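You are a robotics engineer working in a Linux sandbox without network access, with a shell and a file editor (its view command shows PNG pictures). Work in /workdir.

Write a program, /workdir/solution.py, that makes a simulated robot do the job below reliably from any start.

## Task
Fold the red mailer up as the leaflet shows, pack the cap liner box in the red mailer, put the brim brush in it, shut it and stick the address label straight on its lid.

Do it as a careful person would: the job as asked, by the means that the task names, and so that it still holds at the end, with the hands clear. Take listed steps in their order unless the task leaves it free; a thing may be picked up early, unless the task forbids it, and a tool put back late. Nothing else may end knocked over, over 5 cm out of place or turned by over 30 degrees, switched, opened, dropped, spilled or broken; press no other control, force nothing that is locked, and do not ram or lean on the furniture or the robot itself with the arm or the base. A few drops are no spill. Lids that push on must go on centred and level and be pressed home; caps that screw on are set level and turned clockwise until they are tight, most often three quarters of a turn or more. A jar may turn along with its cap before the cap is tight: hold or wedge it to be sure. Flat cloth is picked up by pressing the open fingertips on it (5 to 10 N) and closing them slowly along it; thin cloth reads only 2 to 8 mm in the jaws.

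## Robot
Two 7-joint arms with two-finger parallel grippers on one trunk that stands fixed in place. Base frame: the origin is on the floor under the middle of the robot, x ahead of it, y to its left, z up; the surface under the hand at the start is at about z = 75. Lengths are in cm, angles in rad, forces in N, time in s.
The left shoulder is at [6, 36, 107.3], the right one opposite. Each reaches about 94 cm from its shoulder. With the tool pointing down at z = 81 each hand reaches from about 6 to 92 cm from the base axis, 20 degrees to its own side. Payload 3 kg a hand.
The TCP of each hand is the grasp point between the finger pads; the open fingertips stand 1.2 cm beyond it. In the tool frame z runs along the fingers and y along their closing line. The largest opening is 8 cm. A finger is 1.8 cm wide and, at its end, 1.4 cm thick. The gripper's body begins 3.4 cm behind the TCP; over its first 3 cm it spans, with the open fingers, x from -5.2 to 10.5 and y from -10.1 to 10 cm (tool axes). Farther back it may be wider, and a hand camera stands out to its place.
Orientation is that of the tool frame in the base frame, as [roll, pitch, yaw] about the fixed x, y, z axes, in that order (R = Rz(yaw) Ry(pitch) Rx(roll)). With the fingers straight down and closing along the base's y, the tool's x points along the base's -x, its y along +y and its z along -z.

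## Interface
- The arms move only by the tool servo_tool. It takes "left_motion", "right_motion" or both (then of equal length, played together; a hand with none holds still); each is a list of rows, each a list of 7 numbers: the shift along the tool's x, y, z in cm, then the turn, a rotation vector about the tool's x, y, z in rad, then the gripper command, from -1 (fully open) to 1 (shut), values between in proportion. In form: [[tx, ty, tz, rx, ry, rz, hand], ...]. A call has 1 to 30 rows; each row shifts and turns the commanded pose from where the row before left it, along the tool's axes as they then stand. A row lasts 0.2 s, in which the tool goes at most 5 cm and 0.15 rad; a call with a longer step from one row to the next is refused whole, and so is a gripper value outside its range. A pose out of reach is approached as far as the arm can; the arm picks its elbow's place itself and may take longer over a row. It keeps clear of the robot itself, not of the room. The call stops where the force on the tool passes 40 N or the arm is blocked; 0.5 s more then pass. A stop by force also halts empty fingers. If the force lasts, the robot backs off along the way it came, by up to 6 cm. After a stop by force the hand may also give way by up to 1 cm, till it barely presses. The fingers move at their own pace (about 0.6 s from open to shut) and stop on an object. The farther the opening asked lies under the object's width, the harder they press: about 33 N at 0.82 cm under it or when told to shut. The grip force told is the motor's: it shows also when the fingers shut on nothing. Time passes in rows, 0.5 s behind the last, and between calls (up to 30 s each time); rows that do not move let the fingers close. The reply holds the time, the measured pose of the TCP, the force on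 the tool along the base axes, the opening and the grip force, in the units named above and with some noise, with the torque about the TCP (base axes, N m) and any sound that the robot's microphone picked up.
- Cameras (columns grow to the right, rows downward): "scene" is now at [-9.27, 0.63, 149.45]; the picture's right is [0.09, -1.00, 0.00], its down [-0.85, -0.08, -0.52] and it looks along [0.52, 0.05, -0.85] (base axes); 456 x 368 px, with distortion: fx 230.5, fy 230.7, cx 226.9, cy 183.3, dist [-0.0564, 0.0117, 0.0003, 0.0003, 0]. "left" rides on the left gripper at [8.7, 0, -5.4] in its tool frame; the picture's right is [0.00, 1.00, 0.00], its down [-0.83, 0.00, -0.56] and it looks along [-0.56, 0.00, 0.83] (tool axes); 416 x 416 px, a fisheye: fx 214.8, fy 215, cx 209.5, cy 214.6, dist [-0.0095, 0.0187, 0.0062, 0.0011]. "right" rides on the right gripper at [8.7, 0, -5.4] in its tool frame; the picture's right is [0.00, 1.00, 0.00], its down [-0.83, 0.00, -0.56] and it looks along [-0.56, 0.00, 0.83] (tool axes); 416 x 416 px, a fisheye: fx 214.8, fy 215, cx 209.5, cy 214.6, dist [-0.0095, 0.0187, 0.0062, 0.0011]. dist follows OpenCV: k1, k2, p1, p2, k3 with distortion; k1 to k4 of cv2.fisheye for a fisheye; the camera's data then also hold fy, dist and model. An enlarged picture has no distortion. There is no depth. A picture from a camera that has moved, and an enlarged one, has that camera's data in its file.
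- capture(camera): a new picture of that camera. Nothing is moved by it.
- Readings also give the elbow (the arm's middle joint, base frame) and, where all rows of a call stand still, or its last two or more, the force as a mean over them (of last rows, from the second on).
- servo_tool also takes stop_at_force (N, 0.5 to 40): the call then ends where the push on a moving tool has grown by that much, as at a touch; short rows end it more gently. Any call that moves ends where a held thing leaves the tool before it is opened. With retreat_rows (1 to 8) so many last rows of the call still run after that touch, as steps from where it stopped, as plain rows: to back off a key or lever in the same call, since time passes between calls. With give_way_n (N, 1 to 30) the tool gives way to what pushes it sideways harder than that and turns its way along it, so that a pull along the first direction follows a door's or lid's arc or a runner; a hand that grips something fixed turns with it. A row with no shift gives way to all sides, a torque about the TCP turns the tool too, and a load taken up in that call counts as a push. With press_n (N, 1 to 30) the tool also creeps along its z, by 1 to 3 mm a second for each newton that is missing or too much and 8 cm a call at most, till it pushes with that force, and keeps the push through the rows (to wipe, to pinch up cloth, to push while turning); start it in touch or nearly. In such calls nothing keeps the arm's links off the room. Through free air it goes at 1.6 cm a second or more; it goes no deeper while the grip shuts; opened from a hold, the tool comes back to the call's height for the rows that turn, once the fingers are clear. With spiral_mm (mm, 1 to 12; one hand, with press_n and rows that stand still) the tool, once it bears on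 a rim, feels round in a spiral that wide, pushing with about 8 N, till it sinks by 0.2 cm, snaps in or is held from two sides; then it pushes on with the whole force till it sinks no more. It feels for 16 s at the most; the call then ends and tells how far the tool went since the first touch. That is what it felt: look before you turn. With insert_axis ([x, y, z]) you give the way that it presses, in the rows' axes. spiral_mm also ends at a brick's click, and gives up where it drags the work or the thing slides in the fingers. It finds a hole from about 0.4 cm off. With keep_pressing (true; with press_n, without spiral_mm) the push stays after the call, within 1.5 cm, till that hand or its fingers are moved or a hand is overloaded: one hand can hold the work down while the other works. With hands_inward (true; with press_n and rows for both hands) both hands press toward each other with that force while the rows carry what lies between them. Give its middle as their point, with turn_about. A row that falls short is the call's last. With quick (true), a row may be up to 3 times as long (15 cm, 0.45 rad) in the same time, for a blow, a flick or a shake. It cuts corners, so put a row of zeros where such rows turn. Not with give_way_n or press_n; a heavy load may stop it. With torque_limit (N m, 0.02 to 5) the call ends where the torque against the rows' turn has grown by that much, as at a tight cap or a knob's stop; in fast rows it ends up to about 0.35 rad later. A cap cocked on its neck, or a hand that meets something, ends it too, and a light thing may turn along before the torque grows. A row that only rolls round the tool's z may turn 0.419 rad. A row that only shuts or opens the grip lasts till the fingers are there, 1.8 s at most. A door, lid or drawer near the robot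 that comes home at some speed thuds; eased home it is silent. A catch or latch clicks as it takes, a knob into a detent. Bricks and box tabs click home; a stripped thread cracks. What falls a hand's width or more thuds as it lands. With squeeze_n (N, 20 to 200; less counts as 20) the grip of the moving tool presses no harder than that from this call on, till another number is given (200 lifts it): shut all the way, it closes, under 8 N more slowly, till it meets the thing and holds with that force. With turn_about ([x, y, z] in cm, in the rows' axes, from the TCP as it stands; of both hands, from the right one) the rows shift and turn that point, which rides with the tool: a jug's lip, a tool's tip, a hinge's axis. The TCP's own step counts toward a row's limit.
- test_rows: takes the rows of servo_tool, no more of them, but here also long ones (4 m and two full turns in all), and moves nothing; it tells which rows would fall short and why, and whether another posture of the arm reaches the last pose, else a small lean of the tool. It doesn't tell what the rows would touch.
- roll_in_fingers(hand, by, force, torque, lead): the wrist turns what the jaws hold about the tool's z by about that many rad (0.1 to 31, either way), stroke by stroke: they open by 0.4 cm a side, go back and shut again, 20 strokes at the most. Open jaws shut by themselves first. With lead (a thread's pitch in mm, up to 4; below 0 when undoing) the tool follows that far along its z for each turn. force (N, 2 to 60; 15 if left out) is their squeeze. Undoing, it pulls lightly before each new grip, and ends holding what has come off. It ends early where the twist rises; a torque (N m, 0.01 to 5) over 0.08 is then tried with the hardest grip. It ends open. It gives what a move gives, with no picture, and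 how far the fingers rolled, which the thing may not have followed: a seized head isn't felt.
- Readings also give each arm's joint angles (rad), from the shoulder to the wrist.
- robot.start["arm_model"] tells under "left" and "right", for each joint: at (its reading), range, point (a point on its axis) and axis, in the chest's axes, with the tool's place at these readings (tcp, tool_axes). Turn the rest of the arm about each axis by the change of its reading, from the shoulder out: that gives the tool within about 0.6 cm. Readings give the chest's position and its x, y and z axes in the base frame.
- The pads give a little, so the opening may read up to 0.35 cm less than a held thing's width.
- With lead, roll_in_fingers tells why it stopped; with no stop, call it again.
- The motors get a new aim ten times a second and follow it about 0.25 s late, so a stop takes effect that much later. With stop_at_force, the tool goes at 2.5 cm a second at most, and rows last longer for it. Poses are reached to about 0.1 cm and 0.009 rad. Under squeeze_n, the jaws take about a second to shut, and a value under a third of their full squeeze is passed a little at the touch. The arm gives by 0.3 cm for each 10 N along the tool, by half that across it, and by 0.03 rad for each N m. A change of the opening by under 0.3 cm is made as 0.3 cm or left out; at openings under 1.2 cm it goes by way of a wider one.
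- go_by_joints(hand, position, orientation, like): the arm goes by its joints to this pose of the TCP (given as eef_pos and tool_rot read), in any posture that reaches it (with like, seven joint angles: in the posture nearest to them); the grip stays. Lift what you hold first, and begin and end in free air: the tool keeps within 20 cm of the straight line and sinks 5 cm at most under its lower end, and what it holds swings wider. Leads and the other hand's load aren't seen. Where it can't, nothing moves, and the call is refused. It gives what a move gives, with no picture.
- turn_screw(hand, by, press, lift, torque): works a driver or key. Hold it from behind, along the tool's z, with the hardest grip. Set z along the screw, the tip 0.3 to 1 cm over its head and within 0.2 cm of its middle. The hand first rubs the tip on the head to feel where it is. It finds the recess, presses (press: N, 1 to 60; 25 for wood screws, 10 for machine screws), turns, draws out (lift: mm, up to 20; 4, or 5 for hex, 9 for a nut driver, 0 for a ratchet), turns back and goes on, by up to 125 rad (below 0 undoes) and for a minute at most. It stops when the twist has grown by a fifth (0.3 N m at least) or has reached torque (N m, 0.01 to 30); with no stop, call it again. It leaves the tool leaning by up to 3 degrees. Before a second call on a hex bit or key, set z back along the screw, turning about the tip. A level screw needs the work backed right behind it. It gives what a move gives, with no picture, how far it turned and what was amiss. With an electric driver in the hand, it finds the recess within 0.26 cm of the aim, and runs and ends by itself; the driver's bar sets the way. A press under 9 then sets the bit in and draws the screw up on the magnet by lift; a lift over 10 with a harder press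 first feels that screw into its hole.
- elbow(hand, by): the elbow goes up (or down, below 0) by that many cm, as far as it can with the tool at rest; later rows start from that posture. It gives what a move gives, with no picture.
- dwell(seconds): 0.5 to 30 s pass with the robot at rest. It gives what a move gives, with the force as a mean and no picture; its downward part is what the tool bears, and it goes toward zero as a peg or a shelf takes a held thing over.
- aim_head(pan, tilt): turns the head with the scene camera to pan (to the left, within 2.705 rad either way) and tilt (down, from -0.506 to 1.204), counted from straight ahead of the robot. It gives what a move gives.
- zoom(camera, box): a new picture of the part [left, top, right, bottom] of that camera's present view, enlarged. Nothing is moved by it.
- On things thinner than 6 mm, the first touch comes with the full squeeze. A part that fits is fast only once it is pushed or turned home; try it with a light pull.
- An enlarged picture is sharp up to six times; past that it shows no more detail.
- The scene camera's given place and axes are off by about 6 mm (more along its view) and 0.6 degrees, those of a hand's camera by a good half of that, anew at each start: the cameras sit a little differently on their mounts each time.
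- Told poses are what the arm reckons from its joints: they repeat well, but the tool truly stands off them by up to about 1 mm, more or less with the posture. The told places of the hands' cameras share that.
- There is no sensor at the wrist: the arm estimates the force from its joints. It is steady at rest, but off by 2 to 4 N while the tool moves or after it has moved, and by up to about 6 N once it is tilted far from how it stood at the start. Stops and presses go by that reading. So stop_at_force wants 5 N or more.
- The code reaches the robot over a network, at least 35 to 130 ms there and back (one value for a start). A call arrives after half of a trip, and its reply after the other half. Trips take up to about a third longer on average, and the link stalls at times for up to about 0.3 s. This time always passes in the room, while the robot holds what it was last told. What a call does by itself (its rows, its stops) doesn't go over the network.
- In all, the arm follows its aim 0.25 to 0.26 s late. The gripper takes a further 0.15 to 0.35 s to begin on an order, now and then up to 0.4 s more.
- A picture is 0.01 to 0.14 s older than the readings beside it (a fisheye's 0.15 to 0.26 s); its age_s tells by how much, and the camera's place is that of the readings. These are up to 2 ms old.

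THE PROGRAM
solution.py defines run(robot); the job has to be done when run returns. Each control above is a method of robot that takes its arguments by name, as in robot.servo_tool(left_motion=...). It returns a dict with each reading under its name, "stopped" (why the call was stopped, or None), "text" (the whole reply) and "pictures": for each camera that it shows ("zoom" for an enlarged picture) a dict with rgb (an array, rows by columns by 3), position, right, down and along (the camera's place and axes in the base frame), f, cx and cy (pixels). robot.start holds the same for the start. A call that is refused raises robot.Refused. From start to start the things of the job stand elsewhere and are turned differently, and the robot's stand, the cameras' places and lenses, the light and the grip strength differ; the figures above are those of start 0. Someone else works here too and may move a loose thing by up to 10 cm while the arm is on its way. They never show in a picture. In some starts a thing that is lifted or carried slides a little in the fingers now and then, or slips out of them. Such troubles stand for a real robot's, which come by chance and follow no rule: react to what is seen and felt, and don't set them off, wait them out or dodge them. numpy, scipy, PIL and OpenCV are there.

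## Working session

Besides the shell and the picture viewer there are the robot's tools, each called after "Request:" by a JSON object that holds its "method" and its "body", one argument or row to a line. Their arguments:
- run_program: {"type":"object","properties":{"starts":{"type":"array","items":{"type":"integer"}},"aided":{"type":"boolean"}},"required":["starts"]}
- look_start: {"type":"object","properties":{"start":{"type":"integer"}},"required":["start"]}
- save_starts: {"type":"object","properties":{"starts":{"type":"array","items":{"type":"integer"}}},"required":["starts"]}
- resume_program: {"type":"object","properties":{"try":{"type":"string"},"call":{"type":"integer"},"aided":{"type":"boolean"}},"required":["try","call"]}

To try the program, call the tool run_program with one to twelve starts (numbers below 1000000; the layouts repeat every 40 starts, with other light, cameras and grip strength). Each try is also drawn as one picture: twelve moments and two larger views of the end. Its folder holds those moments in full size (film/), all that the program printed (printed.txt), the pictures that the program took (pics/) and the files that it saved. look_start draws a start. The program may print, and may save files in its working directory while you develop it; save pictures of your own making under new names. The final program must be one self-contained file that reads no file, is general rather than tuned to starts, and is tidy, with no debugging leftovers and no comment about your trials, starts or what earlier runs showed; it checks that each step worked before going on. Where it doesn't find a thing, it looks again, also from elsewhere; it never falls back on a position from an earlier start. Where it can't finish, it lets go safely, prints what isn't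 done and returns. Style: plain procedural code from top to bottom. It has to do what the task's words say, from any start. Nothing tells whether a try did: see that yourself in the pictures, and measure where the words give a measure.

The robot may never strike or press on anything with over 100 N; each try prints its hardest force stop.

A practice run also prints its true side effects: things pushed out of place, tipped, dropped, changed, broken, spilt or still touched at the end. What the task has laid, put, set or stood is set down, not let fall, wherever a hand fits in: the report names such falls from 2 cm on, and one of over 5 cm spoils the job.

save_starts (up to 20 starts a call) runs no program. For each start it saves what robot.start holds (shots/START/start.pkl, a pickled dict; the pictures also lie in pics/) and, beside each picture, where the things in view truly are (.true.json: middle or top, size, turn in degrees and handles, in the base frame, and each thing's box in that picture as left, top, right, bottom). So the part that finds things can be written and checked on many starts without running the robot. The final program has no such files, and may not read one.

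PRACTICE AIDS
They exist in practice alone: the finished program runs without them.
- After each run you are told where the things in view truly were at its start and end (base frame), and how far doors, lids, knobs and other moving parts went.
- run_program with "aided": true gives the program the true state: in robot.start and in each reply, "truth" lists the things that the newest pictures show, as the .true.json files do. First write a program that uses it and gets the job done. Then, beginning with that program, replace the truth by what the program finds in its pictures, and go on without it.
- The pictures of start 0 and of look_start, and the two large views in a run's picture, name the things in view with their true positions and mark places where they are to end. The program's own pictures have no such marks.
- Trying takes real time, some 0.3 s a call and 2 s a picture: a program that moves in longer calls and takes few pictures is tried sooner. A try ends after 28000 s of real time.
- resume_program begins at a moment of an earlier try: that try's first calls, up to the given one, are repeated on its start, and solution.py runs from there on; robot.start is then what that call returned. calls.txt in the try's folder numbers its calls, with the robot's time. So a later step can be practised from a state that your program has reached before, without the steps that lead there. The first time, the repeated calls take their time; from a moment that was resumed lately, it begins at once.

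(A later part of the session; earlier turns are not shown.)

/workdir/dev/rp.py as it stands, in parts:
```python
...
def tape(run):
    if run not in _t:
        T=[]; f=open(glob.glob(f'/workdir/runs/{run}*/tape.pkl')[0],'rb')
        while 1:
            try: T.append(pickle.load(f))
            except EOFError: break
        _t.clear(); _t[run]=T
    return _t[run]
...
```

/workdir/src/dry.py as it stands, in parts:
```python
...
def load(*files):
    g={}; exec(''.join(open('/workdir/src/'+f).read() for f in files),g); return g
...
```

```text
truly, parts that move: red mailer left front ear turns from 90 (shut) to 0 (open) degrees: -0 at the start, -21.8 to 154.3 on the way, 89.4 at the end; red mailer left outer wall turns from 90 (shut) to 0 (open) degrees: -0 at the start, -0 to 90.4 on the way, 89.5 at the end; red mailer front wall turns from 90 (shut) to 0 (open) degrees: 0 at the start, 0 to 146.1 on the way, 89.2 at the end; red mailer left wall top turns from 90 (shut) to 0 (open) degrees: -0 at the start, -0 to 96 on the way, 89.8 at the end; red mailer left inner wall turns from 90 (shut) to 0 (open) degrees: -0 at the start, -0 to 109.7 on the way, 89.6 at the end; red mailer left back ear turns from 90 (shut) to 0 (open) degrees: 0 at the start, -43.1 to 148 on the way, 89.4 at the end; red mailer back wall turns from 90 (shut) to 0 (open) degrees: -0 at the start, -0 to 152.9 on the way, 91.3 at the end; red mailer right front ear turns from 90 (shut) to 0 (open) degrees: -0 at the start, -21.8 to 155 on the way, 89.4 at the end
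Setback in trying to pack the cap liner box: the liner has been moved.
Setback in trying to pack the cap liner box: the liner has slipped out.
The mailer is folded, packed, shut and labelled.

start 61: the program ran to its end; ended at 695 s after 426 calls; force stops 0; side effects: none; picture: runs/094_start61/film.png
truly, at the start (base frame, cm): red mailer middle [66.3, 10.9, 75.1], turned -62.0 degrees; cap liner box middle [69.9, -20.3, 76.6], turned -101.0 degrees; red mailer inside top [66.6, 11.1, 75.3], turned -62.0 degrees; brim brush middle [62.5, -18.9, 76.7], turned -101.0 degrees; address label middle [80.8, -22.3, 83.3], turned -101.0 degrees; red mailer left outer wall middle [60.9, 21.0, 75.1], turned to -0.0 degrees (shut 90.0, open 0.0); red mailer left back ear middle [68.4, 23.5, 75.1], turned to 0.0 degrees (shut 90.0, open 0.0); red mailer left wall top middle [59.3, 24.0, 75.1], turned to -0.0 degrees (shut 90.0, open 0.0); red mailer back wall middle [73.3, 14.7, 75.1], turned to -0.0 degrees (shut 90.0, open 0.0); red mailer left front ear middle [54.6, 16.2, 75.1], turned to -0.0 degrees (shut 90.0, open 0.0); red mailer left inner wall middle [57.7, 26.9, 75.1], turned to -0.0 degrees (shut 90.0, open 0.0); red mailer front wall middle [59.3, 7.2, 75.1], turned to 0.0 degrees (shut 90.0, open 0.0); red mailer left lid wing middle [75.7, 26.6, 75.1], turned to 0.0 degrees (shut 90.0, open 0.0); red mailer lid middle [80.2, 18.3, 75.1], turned to -0.0 degrees (shut 90.0, open 0.0); red mailer right back ear middle [77.9, 5.7, 75.1], turned to 0.0 degrees (shut 90.0, open 0.0); red mailer right outer wall middle [71.6, 0.9, 75.1], turned to -0.0 degrees (shut 90.0, open 0.0)
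truly, at the end (base frame, cm): red mailer middle [62.3, 19.4, 75.1], turned -71.0 degrees; address label middle [63.3, 17.3, 81.2], turned -72.0 degrees; red mailer right wall top middle [64.9, 11.8, 81.2], turned to 94.7 degrees (shut 90.0, open 0.0); red mailer left wall top middle [59.7, 27.0, 81.3], turned to 86.0 degrees (shut 90.0, open 0.0); red mailer right outer wall middle [65.0, 11.5, 78.2], turned to 89.6 degrees (shut 90.0, open 0.0); red mailer left outer wall middle [59.6, 27.3, 78.2], turned to 89.6 degrees (shut 90.0, open 0.0); red mailer right lid wing middle [64.8, 12.7, 78.8], turned to 91.1 degrees (shut 90.0, open 0.0); red mailer left inner wall middle [59.8, 26.7, 78.3], turned to 93.3 degrees (shut 90.0, open 0.0); red mailer right inner wall middle [64.8, 12.2, 78.2], turned to 84.6 degrees (shut 90.0, open 0.0); red mailer lid middle [62.3, 19.4, 81.0], turned to 91.5 degrees (shut 90.0, open 0.0); red mailer front wall middle [57.6, 17.8, 78.2], turned to 89.2 degrees (shut 90.0, open 0.0); red mailer tuck flap middle [57.9, 17.9, 78.1], turned to 88.1 degrees (shut 90.0, open 0.0); red mailer back wall middle [66.9, 21.0, 78.2], turned to 91.3 degrees (shut 90.0, open 0.0); parcel board middle [74.9, -21.2, 75.4], turned -101.0 degrees; label feeder middle [84.4, -23.0, 79.5], turned -101.0 degrees; box lid middle [91.3, 50.8, 85.0], turned -88.0 degrees
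truly, parts that move: red mailer left outer wall turns from 90 (shut) to 0 (open) degrees: -0 at the start, -0 to 90.4 on the way, 89.6 at the end; red mailer left back ear turns from 90 (shut) to 0 (open) degrees: 0 at the start, -39.2 to 147.5 on the way, 89.4 at the end; red mailer left wall top turns from 90 (shut) to 0 (open) degrees: -0 at the start, -0.1 to 96.3 on the way, 86 at the end; red mailer back wall turns from 90 (shut) to 0 (open) degrees: -0 at the start, -1.9 to 151.8 on the way, 91.3 at the end; red mailer left front ear turns from 90 (shut) to 0 (open) degrees: -0 at the start, -18.9 to 151.2 on the way, 89.4 at the end; red mailer left inner wall turns from 90 (shut) to 0 (open) degrees: -0 at the start, -0.1 to 109.2 on the way, 93.3 at the end; red mailer front wall turns from 90 (shut) to 0 (open) degrees: 0 at the start, 0 to 145.1 on the way, 89.2 at the end; red mailer left lid wing turns from 90 (shut) to 0 (open) degrees: 0 at the start, -1.7 to 156 on the way, 90.6 at the end
The mailer is folded, packed, shut and labelled.
```

```bash
cd /workdir; ./sm 094 8 2>&1 | cut -c1-260
```

```text
== 094_start43 458 728.3 s  looks<.8: #40 q0.74 
  la.81 li.86 br.84 li.78 li.80 Pli0.83 0.16 br.85 br.88 br.84 Pbr0.71 0.7 la.02 la.86 la.83 la.22 la.49  press:3
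liner [-0.59,0.61,2.00] -1.0 brush [-0.40,0.21,3.80] -1.0 label [2.71,0.35,6.20] -0.0 F=89 B=91 lid=92 tuck=88 Lw=92 Lf=89 Lb=89 
== 094_start48 508 887.7 s  looks<.8: #239 q0.79 
  >> 351 heard: thud
SETBACK #352 the brush has slipped out check_load:154 < move:209 < go:217 < travel:235
SETBACK #383 the brush has been moved pick:1540 < pack:1592 < <lambda>:1742 < carry_out:1761
SETBACK #414 the brush has been moved pick:1540 < pack:1592 < <lambda>:1742 < carry_out:1761
SETBACK #466 the brush is not in the mailer pack:1594 < <lambda>:1742 < carry_out:1761
SETBACK #508 the brush cannot be found plan_pick:1491 < pack:1588 < <lambda>:1742 < carry_out:1761
  la.84 li.87 br.85 li.55 li.49 Pli0.82 0.12 br.88 br.87 br.83 Pbr0.89 0.03 br.63 br.42 Pbr0.89 0.04 br.65 br.35 Pbr0.89 0.04 br.64 br.37 br.31 Pbr0.65 0.17 Pbr0.82 0.05 br.39 br.32 br.50  press:2
liner [0.64,0.56,2.00] -2.0 brush [0.34,0.58,3.80] -0.0 label [35.97,15.53,8.30] 2.0 F=90 B=89 lid=-55 tuck=52 Lw=91 Lf=89 Lb=8 
== 094_start52 531 829.0 s  looks<.8: 
SETBACK #329 the liner has been moved pick:1540 < pack:1592 < <lambda>:1741 < carry_out:1761
SETBACK #374 the liner has slipped out check_load:154 < move:209 < go:217 < place:1555
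  la.84 li.86 br.86 li.64 li.46 li.66 br.87 li.75 br.85 li.64 li.56 li.75 br.88 li.74 li.62 Pli0.83 0.19 br.88 br.89 br.85 Pbr0.68 0.67   found #487 label q-0.01 la.87 la.83 la.22  press:3
liner [0.69,0.81,2.00] -1.0 brush [0.20,0.20,3.80] 0.0 label [2.70,0.25,6.20] 0.0 F=89 B=91 lid=92 tuck=88 Lw=90 Lf=89 Lb=89 
== 094_start61 426 694.7 s  looks<.8: 
  la.83 li.84 br.86 li.75 li.81 Pli0.84 0.16 br.86 br.86 br.82 Pbr0.68 0.69 la.01 la.85 la.81 la.24 la.44  press:3
liner [-0.63,0.64,2.00] 0.0 brush [-0.22,0.29,3.80] -1.0 label [2.31,0.26,6.20] -1.0 F=89 B=91 lid=92 tuck=88 Lw=91 Lf=89 Lb=89 
== 094_start63 652 1002.6 s looks<.8: #455 q0.64 #536 q0.76 #540 q0.77 #563 q0.59 
SETBACK #381 the brush has slipped out check_load:154 < move:209 < go:217 < place:1555
SETBACK #455 the mailer is not seen as it was expected look:624 < shut_lid:1462 < carry_out:1761
SETBACK #496 the card has not stayed as it was folded carry_out:1762
SETBACK #563 the mailer is not seen as it was expected look:624 < lay_label:1657 < apply_label:1693 < carry_out:1761
SETBACK #607 the label is not on the lid apply_label:1696 < carry_out:1761
SETBACK #652 the label cannot be found take_label:1617 < apply_label:1691 < carry_out:1761 < run:1779
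  la.85 li.81 br.85 li.78 li.80 Pli0.86 0.16 br.88 br.87 br.84 br.88 br.86 br.82 Pbr0.73 0.74 la.01 la.87 la.83 la.24 la.09 la.12 la.53 la.54 la.52 SETBACK #652 the label cannot be found take_label:1617 < apply_label:1691 < carry_out:1761 < run:1779  press:5
liner [-1.00,0.42,2.00] 3.0 brush [-0.29,-0.06,3.80] 1.0 label [2.75,0.02,11.00] -1.0 F=91 B=91 lid=46 tuck=51 Lw=91 Lf=89 Lb=89 
== 094_start64 469 736.6 s  looks<.8: 
  STOP 54 stopped in row 13 (right hand): the force on the tool passed its limit at 40 N (the readings are from after th
  la.86 li.86 br.86 li.79 li.85 Pli0.86 0.16 br.86 br.87 br.84 Pbr0.79 0.67 la.00 la.88 la.83 la.22 la.54  press:3
liner [-0.69,0.51,2.00] -0.0 brush [-0.30,0.21,3.80] -0.0 label [2.60,0.15,6.25] -0.0 F=89 B=91 lid=92 tuck=88 Lw=92 Lf=89 Lb=89 
== 094_start65 469 752.6 s  looks<.8: #256 q0.76 #469 q0.79 
  la.83 li.86 br.87 li.59 li.47 Pli0.8 0.16 br.88 br.88 br.85 Pbr0.74 0.65 la.03 la.88 la.82 la.21 la.52  press:3
liner [0.40,0.50,2.00] 0.0 brush [0.10,0.30,3.80] 1.0 label [2.70,-0.10,6.20] 1.0 F=89 B=91 lid=92 tuck=88 Lw=92 Lf=89 Lb=89 
== 094_start66 428 703.3 s  looks<.8: 
  STOP 347 stopped in row 3 (left hand): the force on the tool changed by as much as was asked; the commanded pose now li
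  la.80 li.84 br.87 li.77 li.77 Pli0.85 0.14 br.88 br.87 br.83 Pbr0.72 0.68   found #384 label q-0.03 la.85 la.80 la.24 la.54  press:3
liner [-0.39,0.61,2.00] 1.0 brush [-0.09,0.30,3.80] -1.0 label [2.60,0.25,6.20] -0.0 F=89 B=91 lid=92 tuck=88 Lw=92 Lf=89 Lb=89 
== 094_start71 443 684.7 s  looks<.8: 
  la.85 li.86 br.85 li.78 li.82 Pli0.86 0.16 br.86 br.86 br.82 Pbr0.74 0.65   found #399 label q-0.01 la.86 la.83 la.21 la.54  press:3
liner [-0.40,0.70,2.00] 2.0 brush [-0.20,0.30,3.80] 0.0 label [2.60,0.30,6.20] 1.0 F=89 B=91 lid=92 tuck=88 Lw=91 Lf=89 Lb=89 
== 094_start74 441 709.0 s  looks<.8: 
  la.83 li.86 br.88 li.78 li.80 Pli0.86 0.16 br.88 br.86 br.83 Pbr0.76 0.69 la.00 la.84 la.81 la.20 la.50  press:3
liner [-0.60,0.80,2.00] 0.0 brush [0.00,0.30,3.80] -1.0 label [2.60,0.20,6.20] 0.0 F=89 B=91 lid=92 tuck=88 Lw=91 Lf=89 Lb=89 
== 094_start77 482 764.9 s  looks<.8: #270 q0.78 
  la.86 li.86 br.84 li.78 li.84 Pli0.86 0.16 br.87 br.85 br.81 Pbr0.79 0.65 la.03 la.88 la.82 la.24 la.51  press:3
liner [-0.88,0.53,2.00] 2.0 brush [-0.19,0.21,3.80] 0.0 label [2.70,0.01,6.20] 1.0 F=89 B=91 lid=92 tuck=88 Lw=92 Lf=89 Lb=89 
== 094_start78 480 729.9 s  looks<.8: 
  la.85 li.86 br.86 li.75 li.75 Pli0.87 0.13 br.87 br.88 br.85 Pbr0.78 0.53   found #436 label q-0.01 la.87 la.83 la.18 la.46  press:3
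liner [-0.41,0.69,2.00] 2.0 brush [0.20,0.20,3.80] 0.0 label [2.80,0.05,6.20] 1.0 F=89 B=91 lid=92 tuck=88 Lw=91 Lf=89 Lb=89 
18:30:41
```

```bash
cd /workdir; sed -n '/== pack the cap/,$p' runs/094_start63/log.txt | cut -c1-220
```

```text
== pack the cap liner box 0 512.9
   match liner True (10.5, 4.5, 1.7) 0.81 True
  found #333 liner q0.81 [0.05,-0.03,0.00]1.0
   match brush True (9, 3.2, 1.8) 0.85 True
  found #333 brush q0.85 [0.20,0.00,0.00]-180.0
plan liner [(-0.85, 'left', 0.52), (-1.09, 'right', 0.46)]
  found #338 liner q0.78 [0.08,0.09,0.00]1.5
  found #341 liner q0.80 [0.04,0.61,0.00]7.5
[gripped] #344 L[30.9,1.9,1.9] f[3,-2,1] w4.46 d[-0.05,-0.01]-0.2 
  look #351 q0.92 e[-0.0,-0.0]0 lid=-55(+5) 
[down] #353 L[-3.8,0.4,3.8] f[1,-3,2] w4.44 d[0.38,-0.10]-0.1 
  packed? liner 0.86 0.16
  look #364 q0.97 e[-0.0,-0.0]0 Lf=89(-8) 
== put the brim brush in 0 560.4
   match brush True (9, 3.2, 1.8) 0.88 True
  found #368 brush q0.88 [0.08,0.04,0.00]1.0
plan brush [(-0.09, 'left', 4.21), (-0.16, 'left', 5.01)]
  found #373 brush q0.87 [0.32,0.01,0.00]0.5
  found #376 brush q0.84 [0.44,0.05,0.00]-0.5
[gripped] #379 L[33.8,-5.0,0.9] f[1,-1,2] w3.15 d[-0.01,0.00]-0.2 
  STOP 380 stopped in row 6 (left hand): the held thing left the tool; the commanded pose is now the measured one
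SETBACK #381 the brush has slipped out check_load:154 < move:209 < go:217 < place:1555
[state] #381 L[33.8,-5.1,10.6] f[1,-2,1] w0.0 R[68.4,-8.1,28.0] f[1,1,-1] w8.0 d[-0.01,0.00]-0.2 
  look #394 q0.97 e[-0.1,-0.0]0 
  look #399 q0.98 e[-0.0,-0.0]0 Lf=89(-9) 
== put the brim brush in 1 611.6
   match brush True (9, 3.2, 1.8) 0.88 True
  found #403 brush q0.88 [0.07,0.13,0.00]0.0
plan brush [(-0.09, 'left', 3.88), (-0.16, 'left', 4.68)]
  found #408 brush q0.86 [0.31,0.13,0.00]0.0
  found #411 brush q0.82 [0.43,0.13,0.00]-1.0
[gripped] #414 L[33.9,-4.9,0.9] f[-0,-2,2] w3.15 d[-0.02,0.02]-0.2 
  look #420 q0.93 e[0.0,0.1]-0 lid=-54(+9) Lf=89(-9) 
[down] #422 L[0.0,0.3,2.5] f[0,-3,3] w3.15 d[0.07,0.07]0.2 tilt2 
  packed? brush 0.73 0.74
  look #433 q0.97 e[0.1,0.0]0 Lf=89(-10) 
== shut the mailer 0 657.4
  look #438 q0.98 e[0.2,-0.1]0 Lf=89(-10) Rb=89(-9) 
[hold] #442 R[7.8,0.1,7.2] f[1,-1,22] w7.0 d[-0.13,-0.18]-0.2 
[l65] #446 L[0.6,-1.1,7.7] f[0,-4,4] w5.52 R[7.8,0.1,7.3] f[2,-0,22] w7.0 d[-0.13,-0.18]-0.2 lid=60 tuck=117 
[press] #448 L[0.6,-3.4,6.6] f[-2,-3,14] w7.42 R[7.8,0.1,7.2] f[1,-0,21] w7.0 d[-0.13,-0.18]-0.2 B=91 lid=86 tuck=50 
  look #455 q0.64 e[0.1,-0.0]0 lid=35(+60) tuck=58(+31) Lf=89(-9) Rb=89(-10) 
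SETBACK #455 the mailer is not seen as it was expected look:624 < shut_lid:1462 < carry_out:1761
[state] #455 L[-18.9,-5.1,21.0] f[1,-2,1] w7.75 R[19.0,-5.0,20.8] f[1,-0,-0] w7.0 d[-0.13,-0.18]-0.2 
  look #468 q0.97 e[0.1,-0.0]0 Lf=89(-9) 
  look #473 q0.87 e[0.1,-0.0]0 Lf=89(-10) Lb=89(-8) 
== shut the mailer 1 721.5
  look #478 q0.90 e[0.1,-0.1]0 Lf=89(-10) Lb=89(-9) 
[hold] #483 R[7.7,-0.1,7.2] f[-1,-2,24] w7.0 d[-0.11,-0.14]-0.4 
[l65] #487 L[0.6,-1.3,7.4] f[2,-4,10] w5.58 R[7.6,0.1,7.2] f[-2,1,23] w6.95 d[0.00,0.46]-3.4 B=89 lid=87 tuck=45 
[press] #489 L[0.5,-3.5,6.5] f[-2,-8,21] w7.51 R[7.6,0.1,7.2] f[-3,2,22] w6.95 d[0.00,0.46]-3.4 tuck=42 
  look #496 q0.91 e[0.0,-0.0]0 lid=42 tuck=53 Lf=89(-10) 
SETBACK #496 the card has not stayed as it was folded carry_out:1762
[state] #496 L[-18.6,-6.5,20.8] f[1,-1,0] w8.0 R[19.3,-4.5,21.1] f[0,2,0] w7.0 d[-0.02,-0.01]-0.2 B=91 
  look #509 q0.97 e[0.0,-0.0]0 Lf=89(-9) 
  look #514 q0.88 e[0.0,0.0]0 Lf=89(-9) 
== shut the mailer 2 792.7
  look #519 q0.89 e[0.1,-0.1]0 Lf=89(-11) 
[hold] #523 R[7.7,-0.0,7.2] f[1,-0,22] w6.99 d[-0.11,-0.10]-0.5 
[l65] #527 L[0.5,-1.4,7.4] f[-0,-1,4] w5.65 R[7.7,-0.0,7.2] f[-0,1,21] w6.97 d[0.07,0.61]-4.5 lid=86 
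[press] #529 L[0.6,-3.5,6.6] f[-2,-8,20] w7.51 R[7.7,-0.0,7.2] f[-1,1,20] w6.97 d[0.07,0.61]-4.5 tuck=40 
  look #536 q0.76 e[0.0,-0.0]1 lid=49(+40) tuck=52(+35) Lf=89(-9) Lb=89(-8) 
== stick the label on 0 835.9
  look #540 q0.77 e[0.0,-0.0]1 lid=49(+44) tuck=52(+32) Lf=89(-9) Lb=89(-8) 
  found #540 label q0.01 [-30.46,-10.22,-1.70]0.1
  found #545 label q0.87 [0.23,0.12,0.18]0.5
  found #550 label q0.83 [0.19,0.00,0.18]0.0
[nipped] #553 R[33.0,14.4,9.5] f[-3,9,9] w0.04 d[-0.02,-0.03]-0.6 lid=44 
[peeled] #555 R[33.2,12.6,22.2] f[1,1,-3] w0.04 d[-0.02,-0.03]-0.6 
  found #558 label q0.24 [0.33,4.56,-11.42]-0.5
  look #563 q0.59 e[-0.1,-0.2]0 lid=44(+53) tuck=52(+27) Lf=89(-9) Lb=89(-8) 
SETBACK #563 the mailer is not seen as it was expected look:624 < lay_label:1657 < apply_label:1693 < carry_out:1761
[state] #563 L[-19.0,-5.0,20.9] f[2,-3,1] w8.0 R[2.7,-1.4,17.6] f[2,2,-2] w0.04 d[-0.02,-0.03]-0.6 
  look #576 q0.96 e[-0.0,-0.0]1 
  look #581 q0.89 e[0.0,-0.0]1 Lf=89(-10) 
== stick the label on 1 901.8
  look #586 q0.86 e[-0.1,-0.2]1 Lf=89(-10) Lb=89(-8) 
[pin] #591 L[2.2,2.9,7.1] f[1,-10,20] w0.0 R[2.7,-2.3,7.8] f[-2,3,-3] w0.04 d[-0.32,2.29]2.4 lid=86 tuck=48 
  look #607 q0.91 e[-0.0,-0.1]1 lid=46 Lf=89(-9) 
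  found #607 label q0.09 [-2.02,4.46,-4.40]-28.7
SETBACK #607 the label is not on the lid apply_label:1696 < carry_out:1761
[state] #607 L[-19.1,-1.9,21.0] f[2,-2,0] w8.0 R[18.7,1.1,21.0] f[-1,0,-0] w8.0 d[-0.12,0.01]-0.8 tuck=51 
  look #620 q0.92 e[-0.0,-0.1]1 Lf=89(-9) 
  look #625 q0.84 e[-0.0,-0.1]1 Lf=89(-10) Lb=89(-8) 
== stick the label on 2 966.8
  look #629 q0.84 e[-0.0,-0.1]1 Lf=89(-10) Lb=89(-8) 
  found #629 label q0.12 [-1.85,4.45,-4.40]-30.1
  found #634 label q0.53 [16.72,28.16,-2.52]-89.0
  found #639 label q0.54 [16.68,28.11,-2.52]-89.5
  found #644 label q0.52 [16.87,28.18,-2.52]-89.0
SETBACK #652 the label cannot be found take_label:1617 < apply_label:1691 < carry_out:1761 < run:1779
[state] #652 L[-29.9,-9.2,34.0] f[0,-4,1] w8.0 R[47.2,16.3,34.0] f[2,2,-2] w8.0 d[-0.10,0.03]-0.9 
END liner [-1.00,0.42,2.00] 3.0
END brush [-0.29,-0.06,3.80] 1.0
END label [2.75,0.02,11.00] -1.0
END F=91 B=91 lid=46 tuck=51 Lw=91 Lf=89 Lb=89 Lo=90 Lt=88 Li=91 Rw=92 Rf=89 Rb=89 Ro=90 Rt=95 Ri=85
```

```bash
cd /workdir; sed -n '/== pack the cap/,$p' runs/094_start48/log.txt | cut -c1-220
```

```text
== pack the cap liner box 0 515.6
   match liner True (10.5, 4.5, 1.7) 0.87 True
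  found #303 liner q0.87 [-0.05,0.05,0.00]-0.5
   match brush True (9, 3.2, 1.8) 0.85 True
  found #303 brush q0.85 [0.06,0.04,0.00]-1.5
plan liner [(-1.04, 'right', 0.34), (-1.15, 'left', 0.48)]
  found #308 liner q0.55 [-0.05,0.09,0.00]-1.5
  found #311 liner q0.49 [0.07,0.05,0.00]-3.0
[gripped] #314 R[39.8,3.9,1.9] f[1,0,-1] w4.37 d[-0.04,-0.17]-0.1 
  look #321 q0.85 e[0.1,-0.0]0 Lf=89(-10) 
[down] #323 R[3.8,0.3,3.9] f[1,-1,2] w4.37 d[-0.22,-0.13]-0.2 
  packed? liner 0.82 0.12
  look #334 q0.95 e[0.1,-0.0]0 Lf=89(-9) 
== put the brim brush in 0 562.1
   match brush True (9, 3.2, 1.8) 0.88 True
  found #338 brush q0.88 [-0.02,0.04,0.00]179.0
plan brush [(-0.03, 'right', 4.11), (-0.13, 'right', 3.21)]
  found #343 brush q0.87 [0.02,-0.00,0.00]179.5
  found #346 brush q0.83 [0.14,-0.04,0.00]179.5
[gripped] #349 R[36.4,-3.0,0.9] f[-1,-1,-1] w3.15 d[-0.05,-0.13]-0.1 
  >> 351 heard: thud
  STOP 351 stopped in row 9 (right hand): the held thing left the tool; the commanded pose is now the measured one
SETBACK #352 the brush has slipped out check_load:154 < move:209 < go:217 < travel:235
[state] #352 L[-31.2,-1.8,26.0] f[1,-2,0] w8.01 R[7.7,-1.3,11.9] f[-1,-0,-3] w0.0 d[-0.05,-0.13]-0.1 
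  look #365 q0.97 e[0.1,0.0]-0 
  look #370 q0.96 e[0.1,0.0]0 Lf=89(-10) 
== put the brim brush in 1 615.3
  packed? brush 0.89 0.03
   match brush False (9, 3.2, 1.8) 0.36 False
   match brush False (9, 3.2, 1.8) 0.63 False
   match brush False (9, 1.8, 3.2) 0.56 False
   match brush True (9, 3.2, 1.8) 0.46 False
   match brush True (9, 3.2, 1.8) 0.54 False
   match brush True (9, 1.8, 3.2) 0.44 False
  found #378 brush q0.63 [-0.26,-0.06,0.00]1.5
plan brush [(-0.93, 'left', 0.61), (-0.96, 'right', 0.48)]
  found #383 brush q0.42 [2.53,0.13,0.00]-8.5
SETBACK #383 the brush has been moved pick:1540 < pack:1592 < <lambda>:1742 < carry_out:1761
[state] #383 L[13.6,4.0,12.7] f[2,-2,0] w5.2 R[69.5,-7.8,28.0] f[-0,0,-1] w8.01 d[0.01,-0.12]-0.0 
  look #396 q0.97 e[0.1,0.0]-0 Lf=89(-9) Rf=89(-8) 
  look #401 q0.95 e[0.1,0.0]-0 Lf=89(-9) 
== put the brim brush in 2 675.7
  packed? brush 0.89 0.04
   match brush False (9, 3.2, 1.8) 0.29 False
   match brush False (9, 3.2, 1.8) 0.65 False
   match brush False (9, 1.8, 3.2) 0.47 False
   match brush True (9, 3.2, 1.8) 0.48 False
   match brush True (9, 3.2, 1.8) 0.57 False
   match brush True (9, 1.8, 3.2) 0.45 False
  found #409 brush q0.65 [-0.23,0.02,0.00]180.0
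plan brush [(-0.76, 'right', 0.68), (-0.94, 'left', 0.61)]
  found #414 brush q0.35 [1.89,0.02,0.00]-179.5
SETBACK #414 the brush has been moved pick:1540 < pack:1592 < <lambda>:1742 < carry_out:1761
[state] #414 L[-31.2,-1.9,25.9] f[1,-2,-0] w7.93 R[13.7,4.1,12.7] f[-1,1,-2] w5.2 d[0.03,-0.11]0.1 
  look #427 q0.96 e[0.1,0.0]-0 Lf=89(-8) 
  look #432 q0.94 e[0.1,0.0]-0 Lf=89(-9) Lb=89(-8) Rf=89(-8) 
== put the brim brush in 3 732.1
  packed? brush 0.89 0.04
   match brush False (9, 3.2, 1.8) 0.31 False
   match brush False (9, 3.2, 1.8) 0.64 False
   match brush False (9, 1.8, 3.2) 0.46 False
   match brush True (9, 3.2, 1.8) 0.48 False
   match brush True (9, 3.2, 1.8) 0.55 False
   match brush True (9, 1.8, 3.2) 0.44 False
  found #440 brush q0.64 [-0.39,-0.02,0.00]-0.5
plan brush [(-0.77, 'right', 0.66), (-0.94, 'left', 0.61)]
  found #445 brush q0.37 [1.53,0.04,0.00]-6.0
  found #448 brush q0.31 [1.89,-0.00,0.00]-6.5
[gripped] #451 R[13.2,2.1,0.7] f[0,-0,-2] w3.2 d[0.03,-0.11]0.1 
  look #458 q0.93 e[0.1,0.0]0 Lf=89(-11) Lb=89(-11) 
[down] #460 R[-0.1,0.4,2.8] f[-0,1,6] w3.17 d[-0.06,-0.00]-0.1 
  packed? brush 0.65 0.17
SETBACK #466 the brush is not in the mailer pack:1594 < <lambda>:1742 < carry_out:1761
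[state] #466 L[-31.2,-1.8,26.0] f[1,-2,0] w7.93 R[-5.0,0.4,24.1] f[-0,0,-2] w7.98 d[-0.06,-0.00]-0.1 
  look #479 q0.97 e[0.1,0.0]-0 Lb=89(-11) 
  look #484 q0.96 e[0.1,0.0]-0 Lf=89(-8) Lb=89(-10) Rb=89(-10) 
== put the brim brush in 4 818.7
  packed? brush 0.82 0.05
   match brush False (9, 3.2, 1.8) 0.31 False
   match brush False (9, 3.2, 1.8) 0.15 False
   match brush False (9, 1.8, 3.2) 0.39 False
   match brush True (9, 3.2, 1.8) 0.44 False
   match brush True (9, 3.2, 1.8) 0.25 False
   match brush True (9, 1.8, 3.2) 0.37 False
  found #492 brush q0.39 [-9.63,-4.23,-0.60]-44.4
   match brush False (9, 3.2, 1.8) 0.32 False
   match brush False (9, 3.2, 1.8) 0.23 False
   match brush False (9, 1.8, 3.2) 0.32 False
   match brush True (9, 3.2, 1.8) 0.44 False
   match brush True (9, 3.2, 1.8) 0.25 False
   match brush True (9, 1.8, 3.2) 0.42 False
  found #496 brush q0.32 [-12.82,14.13,-0.60]-79.4
   match brush False (9, 3.2, 1.8) 0.47 False
   match brush False (9, 3.2, 1.8) 0.29 False
   match brush False (9, 1.8, 3.2) 0.5 False
   match brush True (9, 3.2, 1.8) 0.54 False
   match brush True (9, 3.2, 1.8) 0.35 False
   match brush True (9, 1.8, 3.2) 0.53 False
  found #500 brush q0.50 [-15.82,16.13,-0.60]2.6
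SETBACK #508 the brush cannot be found plan_pick:1491 < pack:1588 < <lambda>:1742 < carry_out:1761
[state] #508 L[-31.2,-1.9,34.0] f[0,-2,-1] w7.93 R[37.6,0.4,34.0] f[-1,1,-2] w7.98 d[0.00,-0.12]0.1 
END liner [0.64,0.56,2.00] -2.0
END brush [0.34,0.58,3.80] -0.0
END label [35.97,15.53,8.30] 2.0
END F=90 B=89 lid=-55 tuck=52 Lw=91 Lf=89 Lb=89 Lo=90 Lt=85 Li=95 Rw=91 Rf=89 Rb=89 Ro=90 Rt=95 Ri=84
```

```bash
cd /workdir; grep -h "l65" runs/094_*/log.txt runs/090_*/log.txt runs/086_*/log.txt | cut -c1-170; ls runs/094_start48/pics | tail -60 | tr '\n' ' '; cat dev/show.py; cat dev/tr.py
```

```text
[l65] #401 L[0.4,-1.3,7.7] f[-1,-2,2] w5.62 R[7.7,0.1,7.2] f[-1,-0,22] w6.98 d[-0.15,0.04]-0.5 lid=64 tuck=108 
[l65] #474 L[0.5,-1.4,7.6] f[-0,-3,4] w5.66 R[7.7,0.1,7.2] f[3,-2,19] w7.01 d[0.07,0.01]0.6 lid=65 tuck=110 
[l65] #369 L[0.5,-1.4,7.4] f[-0,-3,2] w5.41 R[7.8,0.1,7.3] f[-3,-1,18] w6.99 d[0.07,0.03]0.2 lid=69 tuck=108 
[l65] #446 L[0.6,-1.1,7.7] f[0,-4,4] w5.52 R[7.8,0.1,7.3] f[2,-0,22] w7.0 d[-0.13,-0.18]-0.2 lid=60 tuck=117 
[l65] #487 L[0.6,-1.3,7.4] f[2,-4,10] w5.58 R[7.6,0.1,7.2] f[-2,1,23] w6.95 d[0.00,0.46]-3.4 B=89 lid=87 tuck=45 
[l65] #527 L[0.5,-1.4,7.4] f[-0,-1,4] w5.65 R[7.7,-0.0,7.2] f[-0,1,21] w6.97 d[0.07,0.61]-4.5 lid=86 
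[l65] #412 L[0.5,-1.3,7.5] f[1,-4,2] w5.57 R[7.6,0.0,7.2] f[0,1,16] w6.97 d[-0.10,-0.11]0.1 lid=69 tuck=110 
[l65] #412 L[0.6,-1.4,7.6] f[1,-2,2] w5.54 R[7.8,0.2,7.2] f[-4,2,22] w6.95 d[-0.13,-0.01]-0.5 lid=66 tuck=108 
[l65] #371 L[0.5,-1.4,7.5] f[-1,-2,4] w5.62 R[7.8,0.1,7.2] f[1,-4,20] w6.99 d[-0.13,-0.15]-0.4 lid=66 tuck=111 
[l65] #386 L[0.5,-1.4,7.5] f[0,-1,2] w5.61 R[7.7,0.1,7.2] f[-0,0,21] w7.02 d[-0.02,-0.08]0.1 lid=68 tuck=108 
[l65] #384 L[0.5,-1.6,7.3] f[2,-2,3] w5.61 R[7.8,0.0,7.2] f[5,-2,19] w7.0 d[0.01,-0.10]0.4 lid=73 tuck=103 
[l65] #425 L[0.5,-1.2,7.7] f[-1,0,4] w5.58 R[7.7,0.1,7.2] f[0,-3,21] w7.0 d[-0.03,-0.04]0.0 lid=64 tuck=113 
[l65] #423 L[0.5,-1.4,7.4] f[1,-4,4] w5.49 R[7.8,0.1,7.2] f[-2,-3,23] w7.0 d[0.07,0.11]0.2 lid=70 tuck=107 
[l65] #375 L[0.3,-1.2,7.5] f[0,-2,4] w5.46 R[7.7,-0.0,7.2] f[-6,0,14] w6.98 d[-0.07,-0.04]-0.2 lid=66 tuck=112 
[l65] #387 L[0.4,-1.2,7.6] f[-0,-2,2] w5.64 R[7.9,0.2,7.0] f[5,-0,18] w7.0 d[-0.25,0.01]0.1 lid=66 tuck=110 
[l65] #427 L[0.5,-1.3,7.5] f[0,-2,1] w5.69 R[7.8,0.1,7.1] f[3,-1,16] w6.97 d[-0.07,-0.12]-0.2 lid=64 tuck=113 
[l65] #388 L[0.4,-1.4,7.5] f[-1,-2,3] w5.5 R[7.7,-0.0,7.2] f[-1,-1,18] w6.94 d[-0.03,-0.01]-0.2 lid=68 tuck=109 
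[l65] #405 L[0.5,-1.3,7.6] f[1,-4,6] w5.54 R[7.6,0.2,7.2] f[2,1,20] w6.99 d[0.01,-0.04]-0.3 lid=64 tuck=111 
[l65] #391 L[0.4,-1.2,7.5] f[1,1,3] w5.45 R[7.7,0.2,7.2] f[2,-0,21] w6.99 d[-0.07,-0.03]0.4 B=91 lid=63 tuck=116 
[l65] #386 L[0.4,-1.3,7.5] f[1,-3,6] w5.61 R[7.8,0.2,7.2] f[-0,-3,21] w6.97 d[-0.01,0.02]0.3 lid=65 tuck=110 
[l65] #386 L[0.5,-1.2,7.6] f[0,-4,5] w5.42 R[7.7,0.1,7.2] f[-2,-1,15] w7.01 d[-0.01,-0.11]-0.2 B=91 lid=61 tuck=118 
[l65] #370 L[0.5,-1.4,7.4] f[-0,-2,2] w5.58 R[7.7,0.2,7.2] f[2,-3,23] w6.97 d[0.03,-0.02]0.1 lid=70 tuck=109 
[l65] #445 L[0.5,-1.2,7.7] f[-3,-2,6] w5.52 R[7.9,0.2,7.1] f[1,-0,17] w7.0 d[-0.32,-0.03]-0.0 lid=64 tuck=112 
[l65] #404 L[0.3,-1.5,7.3] f[2,-2,2] w5.47 R[7.5,0.0,7.2] f[-1,1,16] w6.98 d[0.04,0.00]-0.5 B=89 lid=72 tuck=105 
[l65] #435 L[0.3,-1.2,7.4] f[0,-2,4] w5.55 R[7.8,0.1,7.1] f[1,-3,17] w7.01 d[0.02,0.13]-0.3 lid=67 tuck=108 
[l65] #406 L[0.4,-1.2,7.6] f[-1,-1,6] w5.44 R[7.7,0.1,7.2] f[2,-1,19] w7.01 d[-0.03,-0.06]-0.1 lid=62 tuck=116 
[l65] #367 L[0.5,-1.4,7.5] f[1,-1,2] w5.6 R[7.7,0.1,7.3] f[-1,-2,20] w6.96 d[0.15,-0.04]0.5 lid=66 tuck=110 
[l65] #368 L[0.6,-1.3,7.6] f[1,-3,5] w5.57 R[7.7,-0.0,7.2] f[-1,0,19] w7.0 d[-0.15,-0.08]-0.3 lid=64 tuck=112 
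[l65] #402 L[0.4,-1.1,7.6] f[-1,-2,6] w5.54 R[7.6,0.1,7.2] f[1,1,20] w6.98 d[0.04,-0.14]-0.7 lid=61 tuck=116 
[l65] #388 L[0.6,-1.4,7.5] f[0,-2,1] w5.5 R[7.6,-0.1,7.2] f[0,-0,19] w6.98 d[-0.16,-0.04]-0.6 B=89 lid=71 tuck=108 
[l65] #385 L[0.5,-1.4,7.5] f[0,-1,2] w5.6 R[7.8,0.1,7.2] f[-2,-2,17] w7.0 d[0.02,0.03]-0.2 lid=66 tuck=108 
[l65] #404 L[0.5,-1.1,7.7] f[2,1,3] w5.49 R[7.8,0.2,7.0] f[3,-1,19] w7.0 d[-0.32,-0.06]-0.6 lid=60 tuck=116 
[l65] #396 L[0.5,-1.2,7.7] f[-2,-2,5] w5.53 R[7.8,0.0,7.2] f[1,-3,16] w6.99 d[-0.02,-0.08]-0.8 lid=61 tuck=115 
[l65] #439 L[0.4,-1.4,7.5] f[-2,-2,3] w5.57 R[7.6,-0.0,7.2] f[1,4,19] w6.96 d[0.02,0.02]0.2 lid=66 tuck=109 
[l65] #388 L[0.5,-1.3,7.4] f[-3,1,2] w5.4 R[7.6,0.1,7.2] f[-1,-1,19] w6.97 d[0.08,0.03]0.2 lid=66 tuck=113 
[l65] #541 L[0.5,-1.4,7.5] f[-1,-3,4] w5.6 R[7.8,0.1,7.2] f[-4,-1,17] w7.0 d[0.02,0.03]0.4 lid=66 tuck=109 
445_left.json 445_left.png 446_right.json 446_right.png 447_zoom.json 447_zoom.png 452_left.json 452_left.png 456_right.json 456_right.png 461_right.json 461_right.png 473_left.json 473_left.png 474_right.json 474_right.png 475_zoom.json 475_zoom.png 478_left.json 478_left.png 479_right.json 479_right.png 480_zoom.json 480_zoom.png 484_left.json 484_left.png 488_right.json 488_right.png 494_right.json 494_right.png 497_right.json 497_right.png 505_left.json 505_left.png 506_right.json 506_right.png 507_zoom.json 507_zoom.png 515_right.json 515_right.png 527_left.json 527_left.png 528_right.json 528_right.png 529_zoom.json 529_zoom.png 532_left.json 532_left.png 533_right.json 533_right.png 534_zoom.json 534_zoom.png 538_left.json 538_left.png 542_right.json 542_right.png 547_right.json 547_right.png 551_right.json 551_right.png """show.py RUN call : the three views of a look with the fitted outline's points"""
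from rp import *
import sys
run,i=sys.argv[1],int(sys.argv[2]); S['tipped']=False
calibrate(run); V=[view(run,k) for k in (i-2,i-1,i)]; T=g['true_state']()
st,q=g['fit_edges'](V,T,T); print(q,S['fit'][1],(st-T).round(1)[:6]); ims=[]
for v in V:
    fr=g['panel_frames'](*g['unpack'](st)); p,o,px,out=g['outline_points'](v,fr,3); off=g['edge_offsets'](v,px,out,3)
    im=(255*(v['rgb']/255.)**.55).astype(np.uint8); im[v['blind']>.5]//=2; s=500/im.shape[0]; im=cv2.resize(im,None,fx=s,fy=s)
    for a,b in zip(px,off): cv2.circle(im,tuple(int(x*s) for x in a),2,(0,255,0) if abs(b)<1.6 else (255,255,0) if b==b else (0,128,255),-1)
    print(v['camera'],len(px),(np.abs(off)<1.6).sum(),np.isnan(off).sum()); ims.append(im)
cv2.imwrite('/tmp/v.png',np.hstack(ims)[...,::-1])
import pickle,sys,glob
run,a,b,names=sys.argv[1],int(sys.argv[2]),int(sys.argv[3]),sys.argv[4:]
f=open(glob.glob(f'/workdir/runs/{run}*/tape.pkl')[0],'rb'); i=0
while i<=b:
    n,k,r=pickle.load(f)
    if i>=a and n not in('capture','zoom'):
        t={x['name']:x for x in r.get('truth') or []}
        print(i,n[:5],r.get('time'),*[f"{h[0].upper()}{[round(x,1) for x in r[h+'_eef_pos']]}w{r[h+'_width']}f{[round(x) for x in r[h+'_wrist_force']]}".replace(' ','') for h in('left','right') if h+'_motion' in k or n!='servo_tool'],*[f"{t[x]['centre']}y{t[x]['yaw']}t{t[x].get('tilt')}".replace(' ','') for x in names if x in t])
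    i+=1
```

```bash
cd /workdir; cat > /tmp/a.py <<'E'
import pickle,sys,glob
run,a,b=sys.argv[1],int(sys.argv[2]),int(sys.argv[3])
f=open(glob.glob(f'/workdir/runs/{run}*/tape.pkl')[0],'rb'); i=0
while i<=b:
    n,k,r=pickle.load(f)
    if i>=a and n not in('capture','zoom'):
        t={x['name']:x for x in r.get('truth') or []}
        print(i,n[:5],r.get('time'),len(k.get('left_motion',[])),r['left_eef_pos'],r['left_width'],r['left_wrist_force'],[t.get('red mailer '+x,{}).get('now') for x in ('back wall','lid','tuck flap','front wall','left lid wing','right lid wing')])
    i+=1
E
python /tmp/a.py 094_start63 443 449; python /tmp/a.py 094_start77 422 428;  python /tmp/a.py 094_start74 381 387; cat dev/rp.py
```

```text
443 servo 672.3 10 [69.16, 19.41, 90.64] 3.0 [-3.7, -1.2, -0.1] [89.3, -55.6, 52.0, 89.5, 91.5, 91.7]
444 servo 676.1 16 [53.81, 19.0, 90.99] 5.01 [-2.3, 0.4, 2.6] [90.6, 9.6, 85.3, 89.5, 91.5, 91.7]
445 servo 679.0 12 [50.27, 18.9, 86.01] 4.8 [-8.1, -0.6, 4.8] [88.7, 49.9, 119.5, 89.5, 91.5, 91.7]
446 servo 681.8 8 [49.26, 18.87, 83.89] 5.52 [-3.6, -0.4, 3.6] [90.5, 60.5, 116.7, 89.5, 91.5, 91.7]
447 servo 683.1 4 [47.36, 18.85, 83.81] 7.51 [0.8, 0.5, 3.2] [None, 69.7, 64.9, 89.5, 91.5, 91.7]
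448 servo 685.3 8 [47.17, 18.82, 82.76] 7.42 [-2.8, 2.2, 14.4] [91.2, 85.5, 49.8, 90.5, 91.5, 91.7]
449 servo 686.8 5 [47.06, 18.82, 88.19] 7.46 [-3.1, -0.4, 0.5] [91.2, 43.7, 57.3, 90.5, 91.5, 91.7]
422 servo 669.1 10 [68.54, 20.34, 90.64] 2.99 [-1.2, 2.1, 0.8] [89.5, -56.1, 52.1, 89.6, 92.0, 90.8]
423 servo 672.9 16 [53.28, 19.81, 90.99] 5.02 [1.5, 1.6, 4.6] [90.7, 9.6, 85.8, 89.6, 92.0, 90.8]
424 servo 675.7 11 [49.63, 19.71, 85.98] 4.62 [-4.7, 1.2, 5.2] [88.7, 50.0, 119.2, 89.6, 92.0, 90.8]
425 servo 677.9 8 [48.7, 19.63, 83.84] 5.58 [0.0, 1.2, 3.6] [89.4, 63.6, 113.4, 89.6, 92.0, 90.8]
426 servo 679.3 4 [46.87, 19.54, 83.85] 7.58 [3.0, 2.6, 1.5] [None, 69.2, 104.3, 89.3, 92.0, 90.8]
427 servo 681.5 8 [46.56, 19.53, 82.39] 7.55 [-0.3, 1.8, 6.6] [91.3, 91.5, 88.1, 89.2, 92.0, 90.8]
428 servo 683.3 5 [46.56, 19.52, 88.24] 7.55 [-2.4, -0.2, -0.7] [91.2, 91.5, 88.1, 89.2, None, 90.8]
381 servo 616.1 10 [76.26, 22.13, 90.69] 2.97 [1.1, 0.3, 1.7] [89.7, -54.9, 51.7, 89.7, 90.8, 91.3]
382 servo 620.0 17 [60.55, 22.26, 90.73] 4.98 [-0.3, -0.3, 3.2] [90.8, 15.8, 79.1, 89.7, 90.8, 91.3]
383 servo 622.9 11 [57.15, 22.26, 85.73] 4.69 [-4.9, -0.3, 3.5] [88.3, 55.4, 111.7, 89.7, 90.8, 91.3]
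384 servo 625.6 8 [56.18, 22.31, 83.49] 5.61 [-2.0, -1.8, 2.6] [88.8, 72.9, 102.9, 89.7, 90.8, 91.3]
385 servo 627.5 4 [54.34, 22.34, 83.53] 7.62 [-0.2, 0.3, 2.0] [None, 74.7, 101.8, 89.7, 90.8, 91.3]
386 servo 629.7 8 [54.32, 22.32, 82.37] 7.56 [-2.2, 1.0, 10.3] [None, 91.5, 88.1, 89.5, 90.8, 91.3]
387 servo 631.3 5 [54.22, 22.38, 88.0] 7.62 [-0.1, -0.5, -0.2] [90.9, 91.5, 88.1, 89.5, None, 91.3]
"""views from a tape, with the calibration of that run"""
from vt import *
import time
g=load(('a_core.py','b_see.py','b_find.py','c_fold.py','d_pack.py','z_dev.py')); S=g['S']
_t={}
def tape(run):
    if run not in _t:
        T=[]; f=open(glob.glob(f'/workdir/runs/{run}*/tape.pkl')[0],'rb')
        while 1:
            try: T.append(pickle.load(f))
            except EOFError: break
        _t.clear(); _t[run]=T
    return _t[run]
def upto(run,i):
    g['TRUTH'].clear()
    for n,k,r in tape(run)[:i+1]:
        g['take_truth'](r)
        if 'left_eef_pos' in r: last=r
    S.update(at={},force={},width={},elbow={},wound={},clicks=0); g['read'](last)
def view(run,i):
    upto(run,i); n,k,r=tape(run)[i]; p=dict(list(r['pictures'].values())[0]); p['rgb']=cv2.imdecode(p['rgb'],1)
    return g['prepare'](k['camera'],p)
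def calibrate(run):
    S['correction']={c:np.eye(4) for c in('left','right','scene')}
    idx=[i for i,(n,k,r) in enumerate(tape(run)[:16]) if n=='capture' or n=='zoom' and i<7]
    V=[view(run,i) for i in idx]; T=g['true_state'](); g['fit_edges'](V,T,T,True)
def ortho(v,F,half,cell):
    a=np.arange(-half,half,cell); Y,X=np.meshgrid(-a,a,indexing='ij')
    px=g['project'](v,g['apply'](F,np.stack([X,Y,0*X],-1))); im=g['sample'](v['rgb'],px); b=g['sample'](v['blind'],px,1)
    im=(255*(im/255.)**.55).astype(np.uint8); im[b>.5]//=3
    return im
```

```bash
cd /workdir; python - <<'E'
import cv2,numpy as np,glob,pickle
f=open('runs/094_start48/tape.pkl','rb'); ims=[]
for i in range(490):
    n,k,r=pickle.load(f)
    if i in (378,383,448,466,488,489) and r.get('pictures'):
        p=list(r['pictures'].values())[0]; im=cv2.imdecode(p['rgb'],1); ims.append((255*(im/255.)**.6).astype(np.uint8)); print(i)
cv2.imwrite('/tmp/v.png',np.hstack(ims[:5])[...,::-1])
E
```

```text
378
383
448
466
488
```

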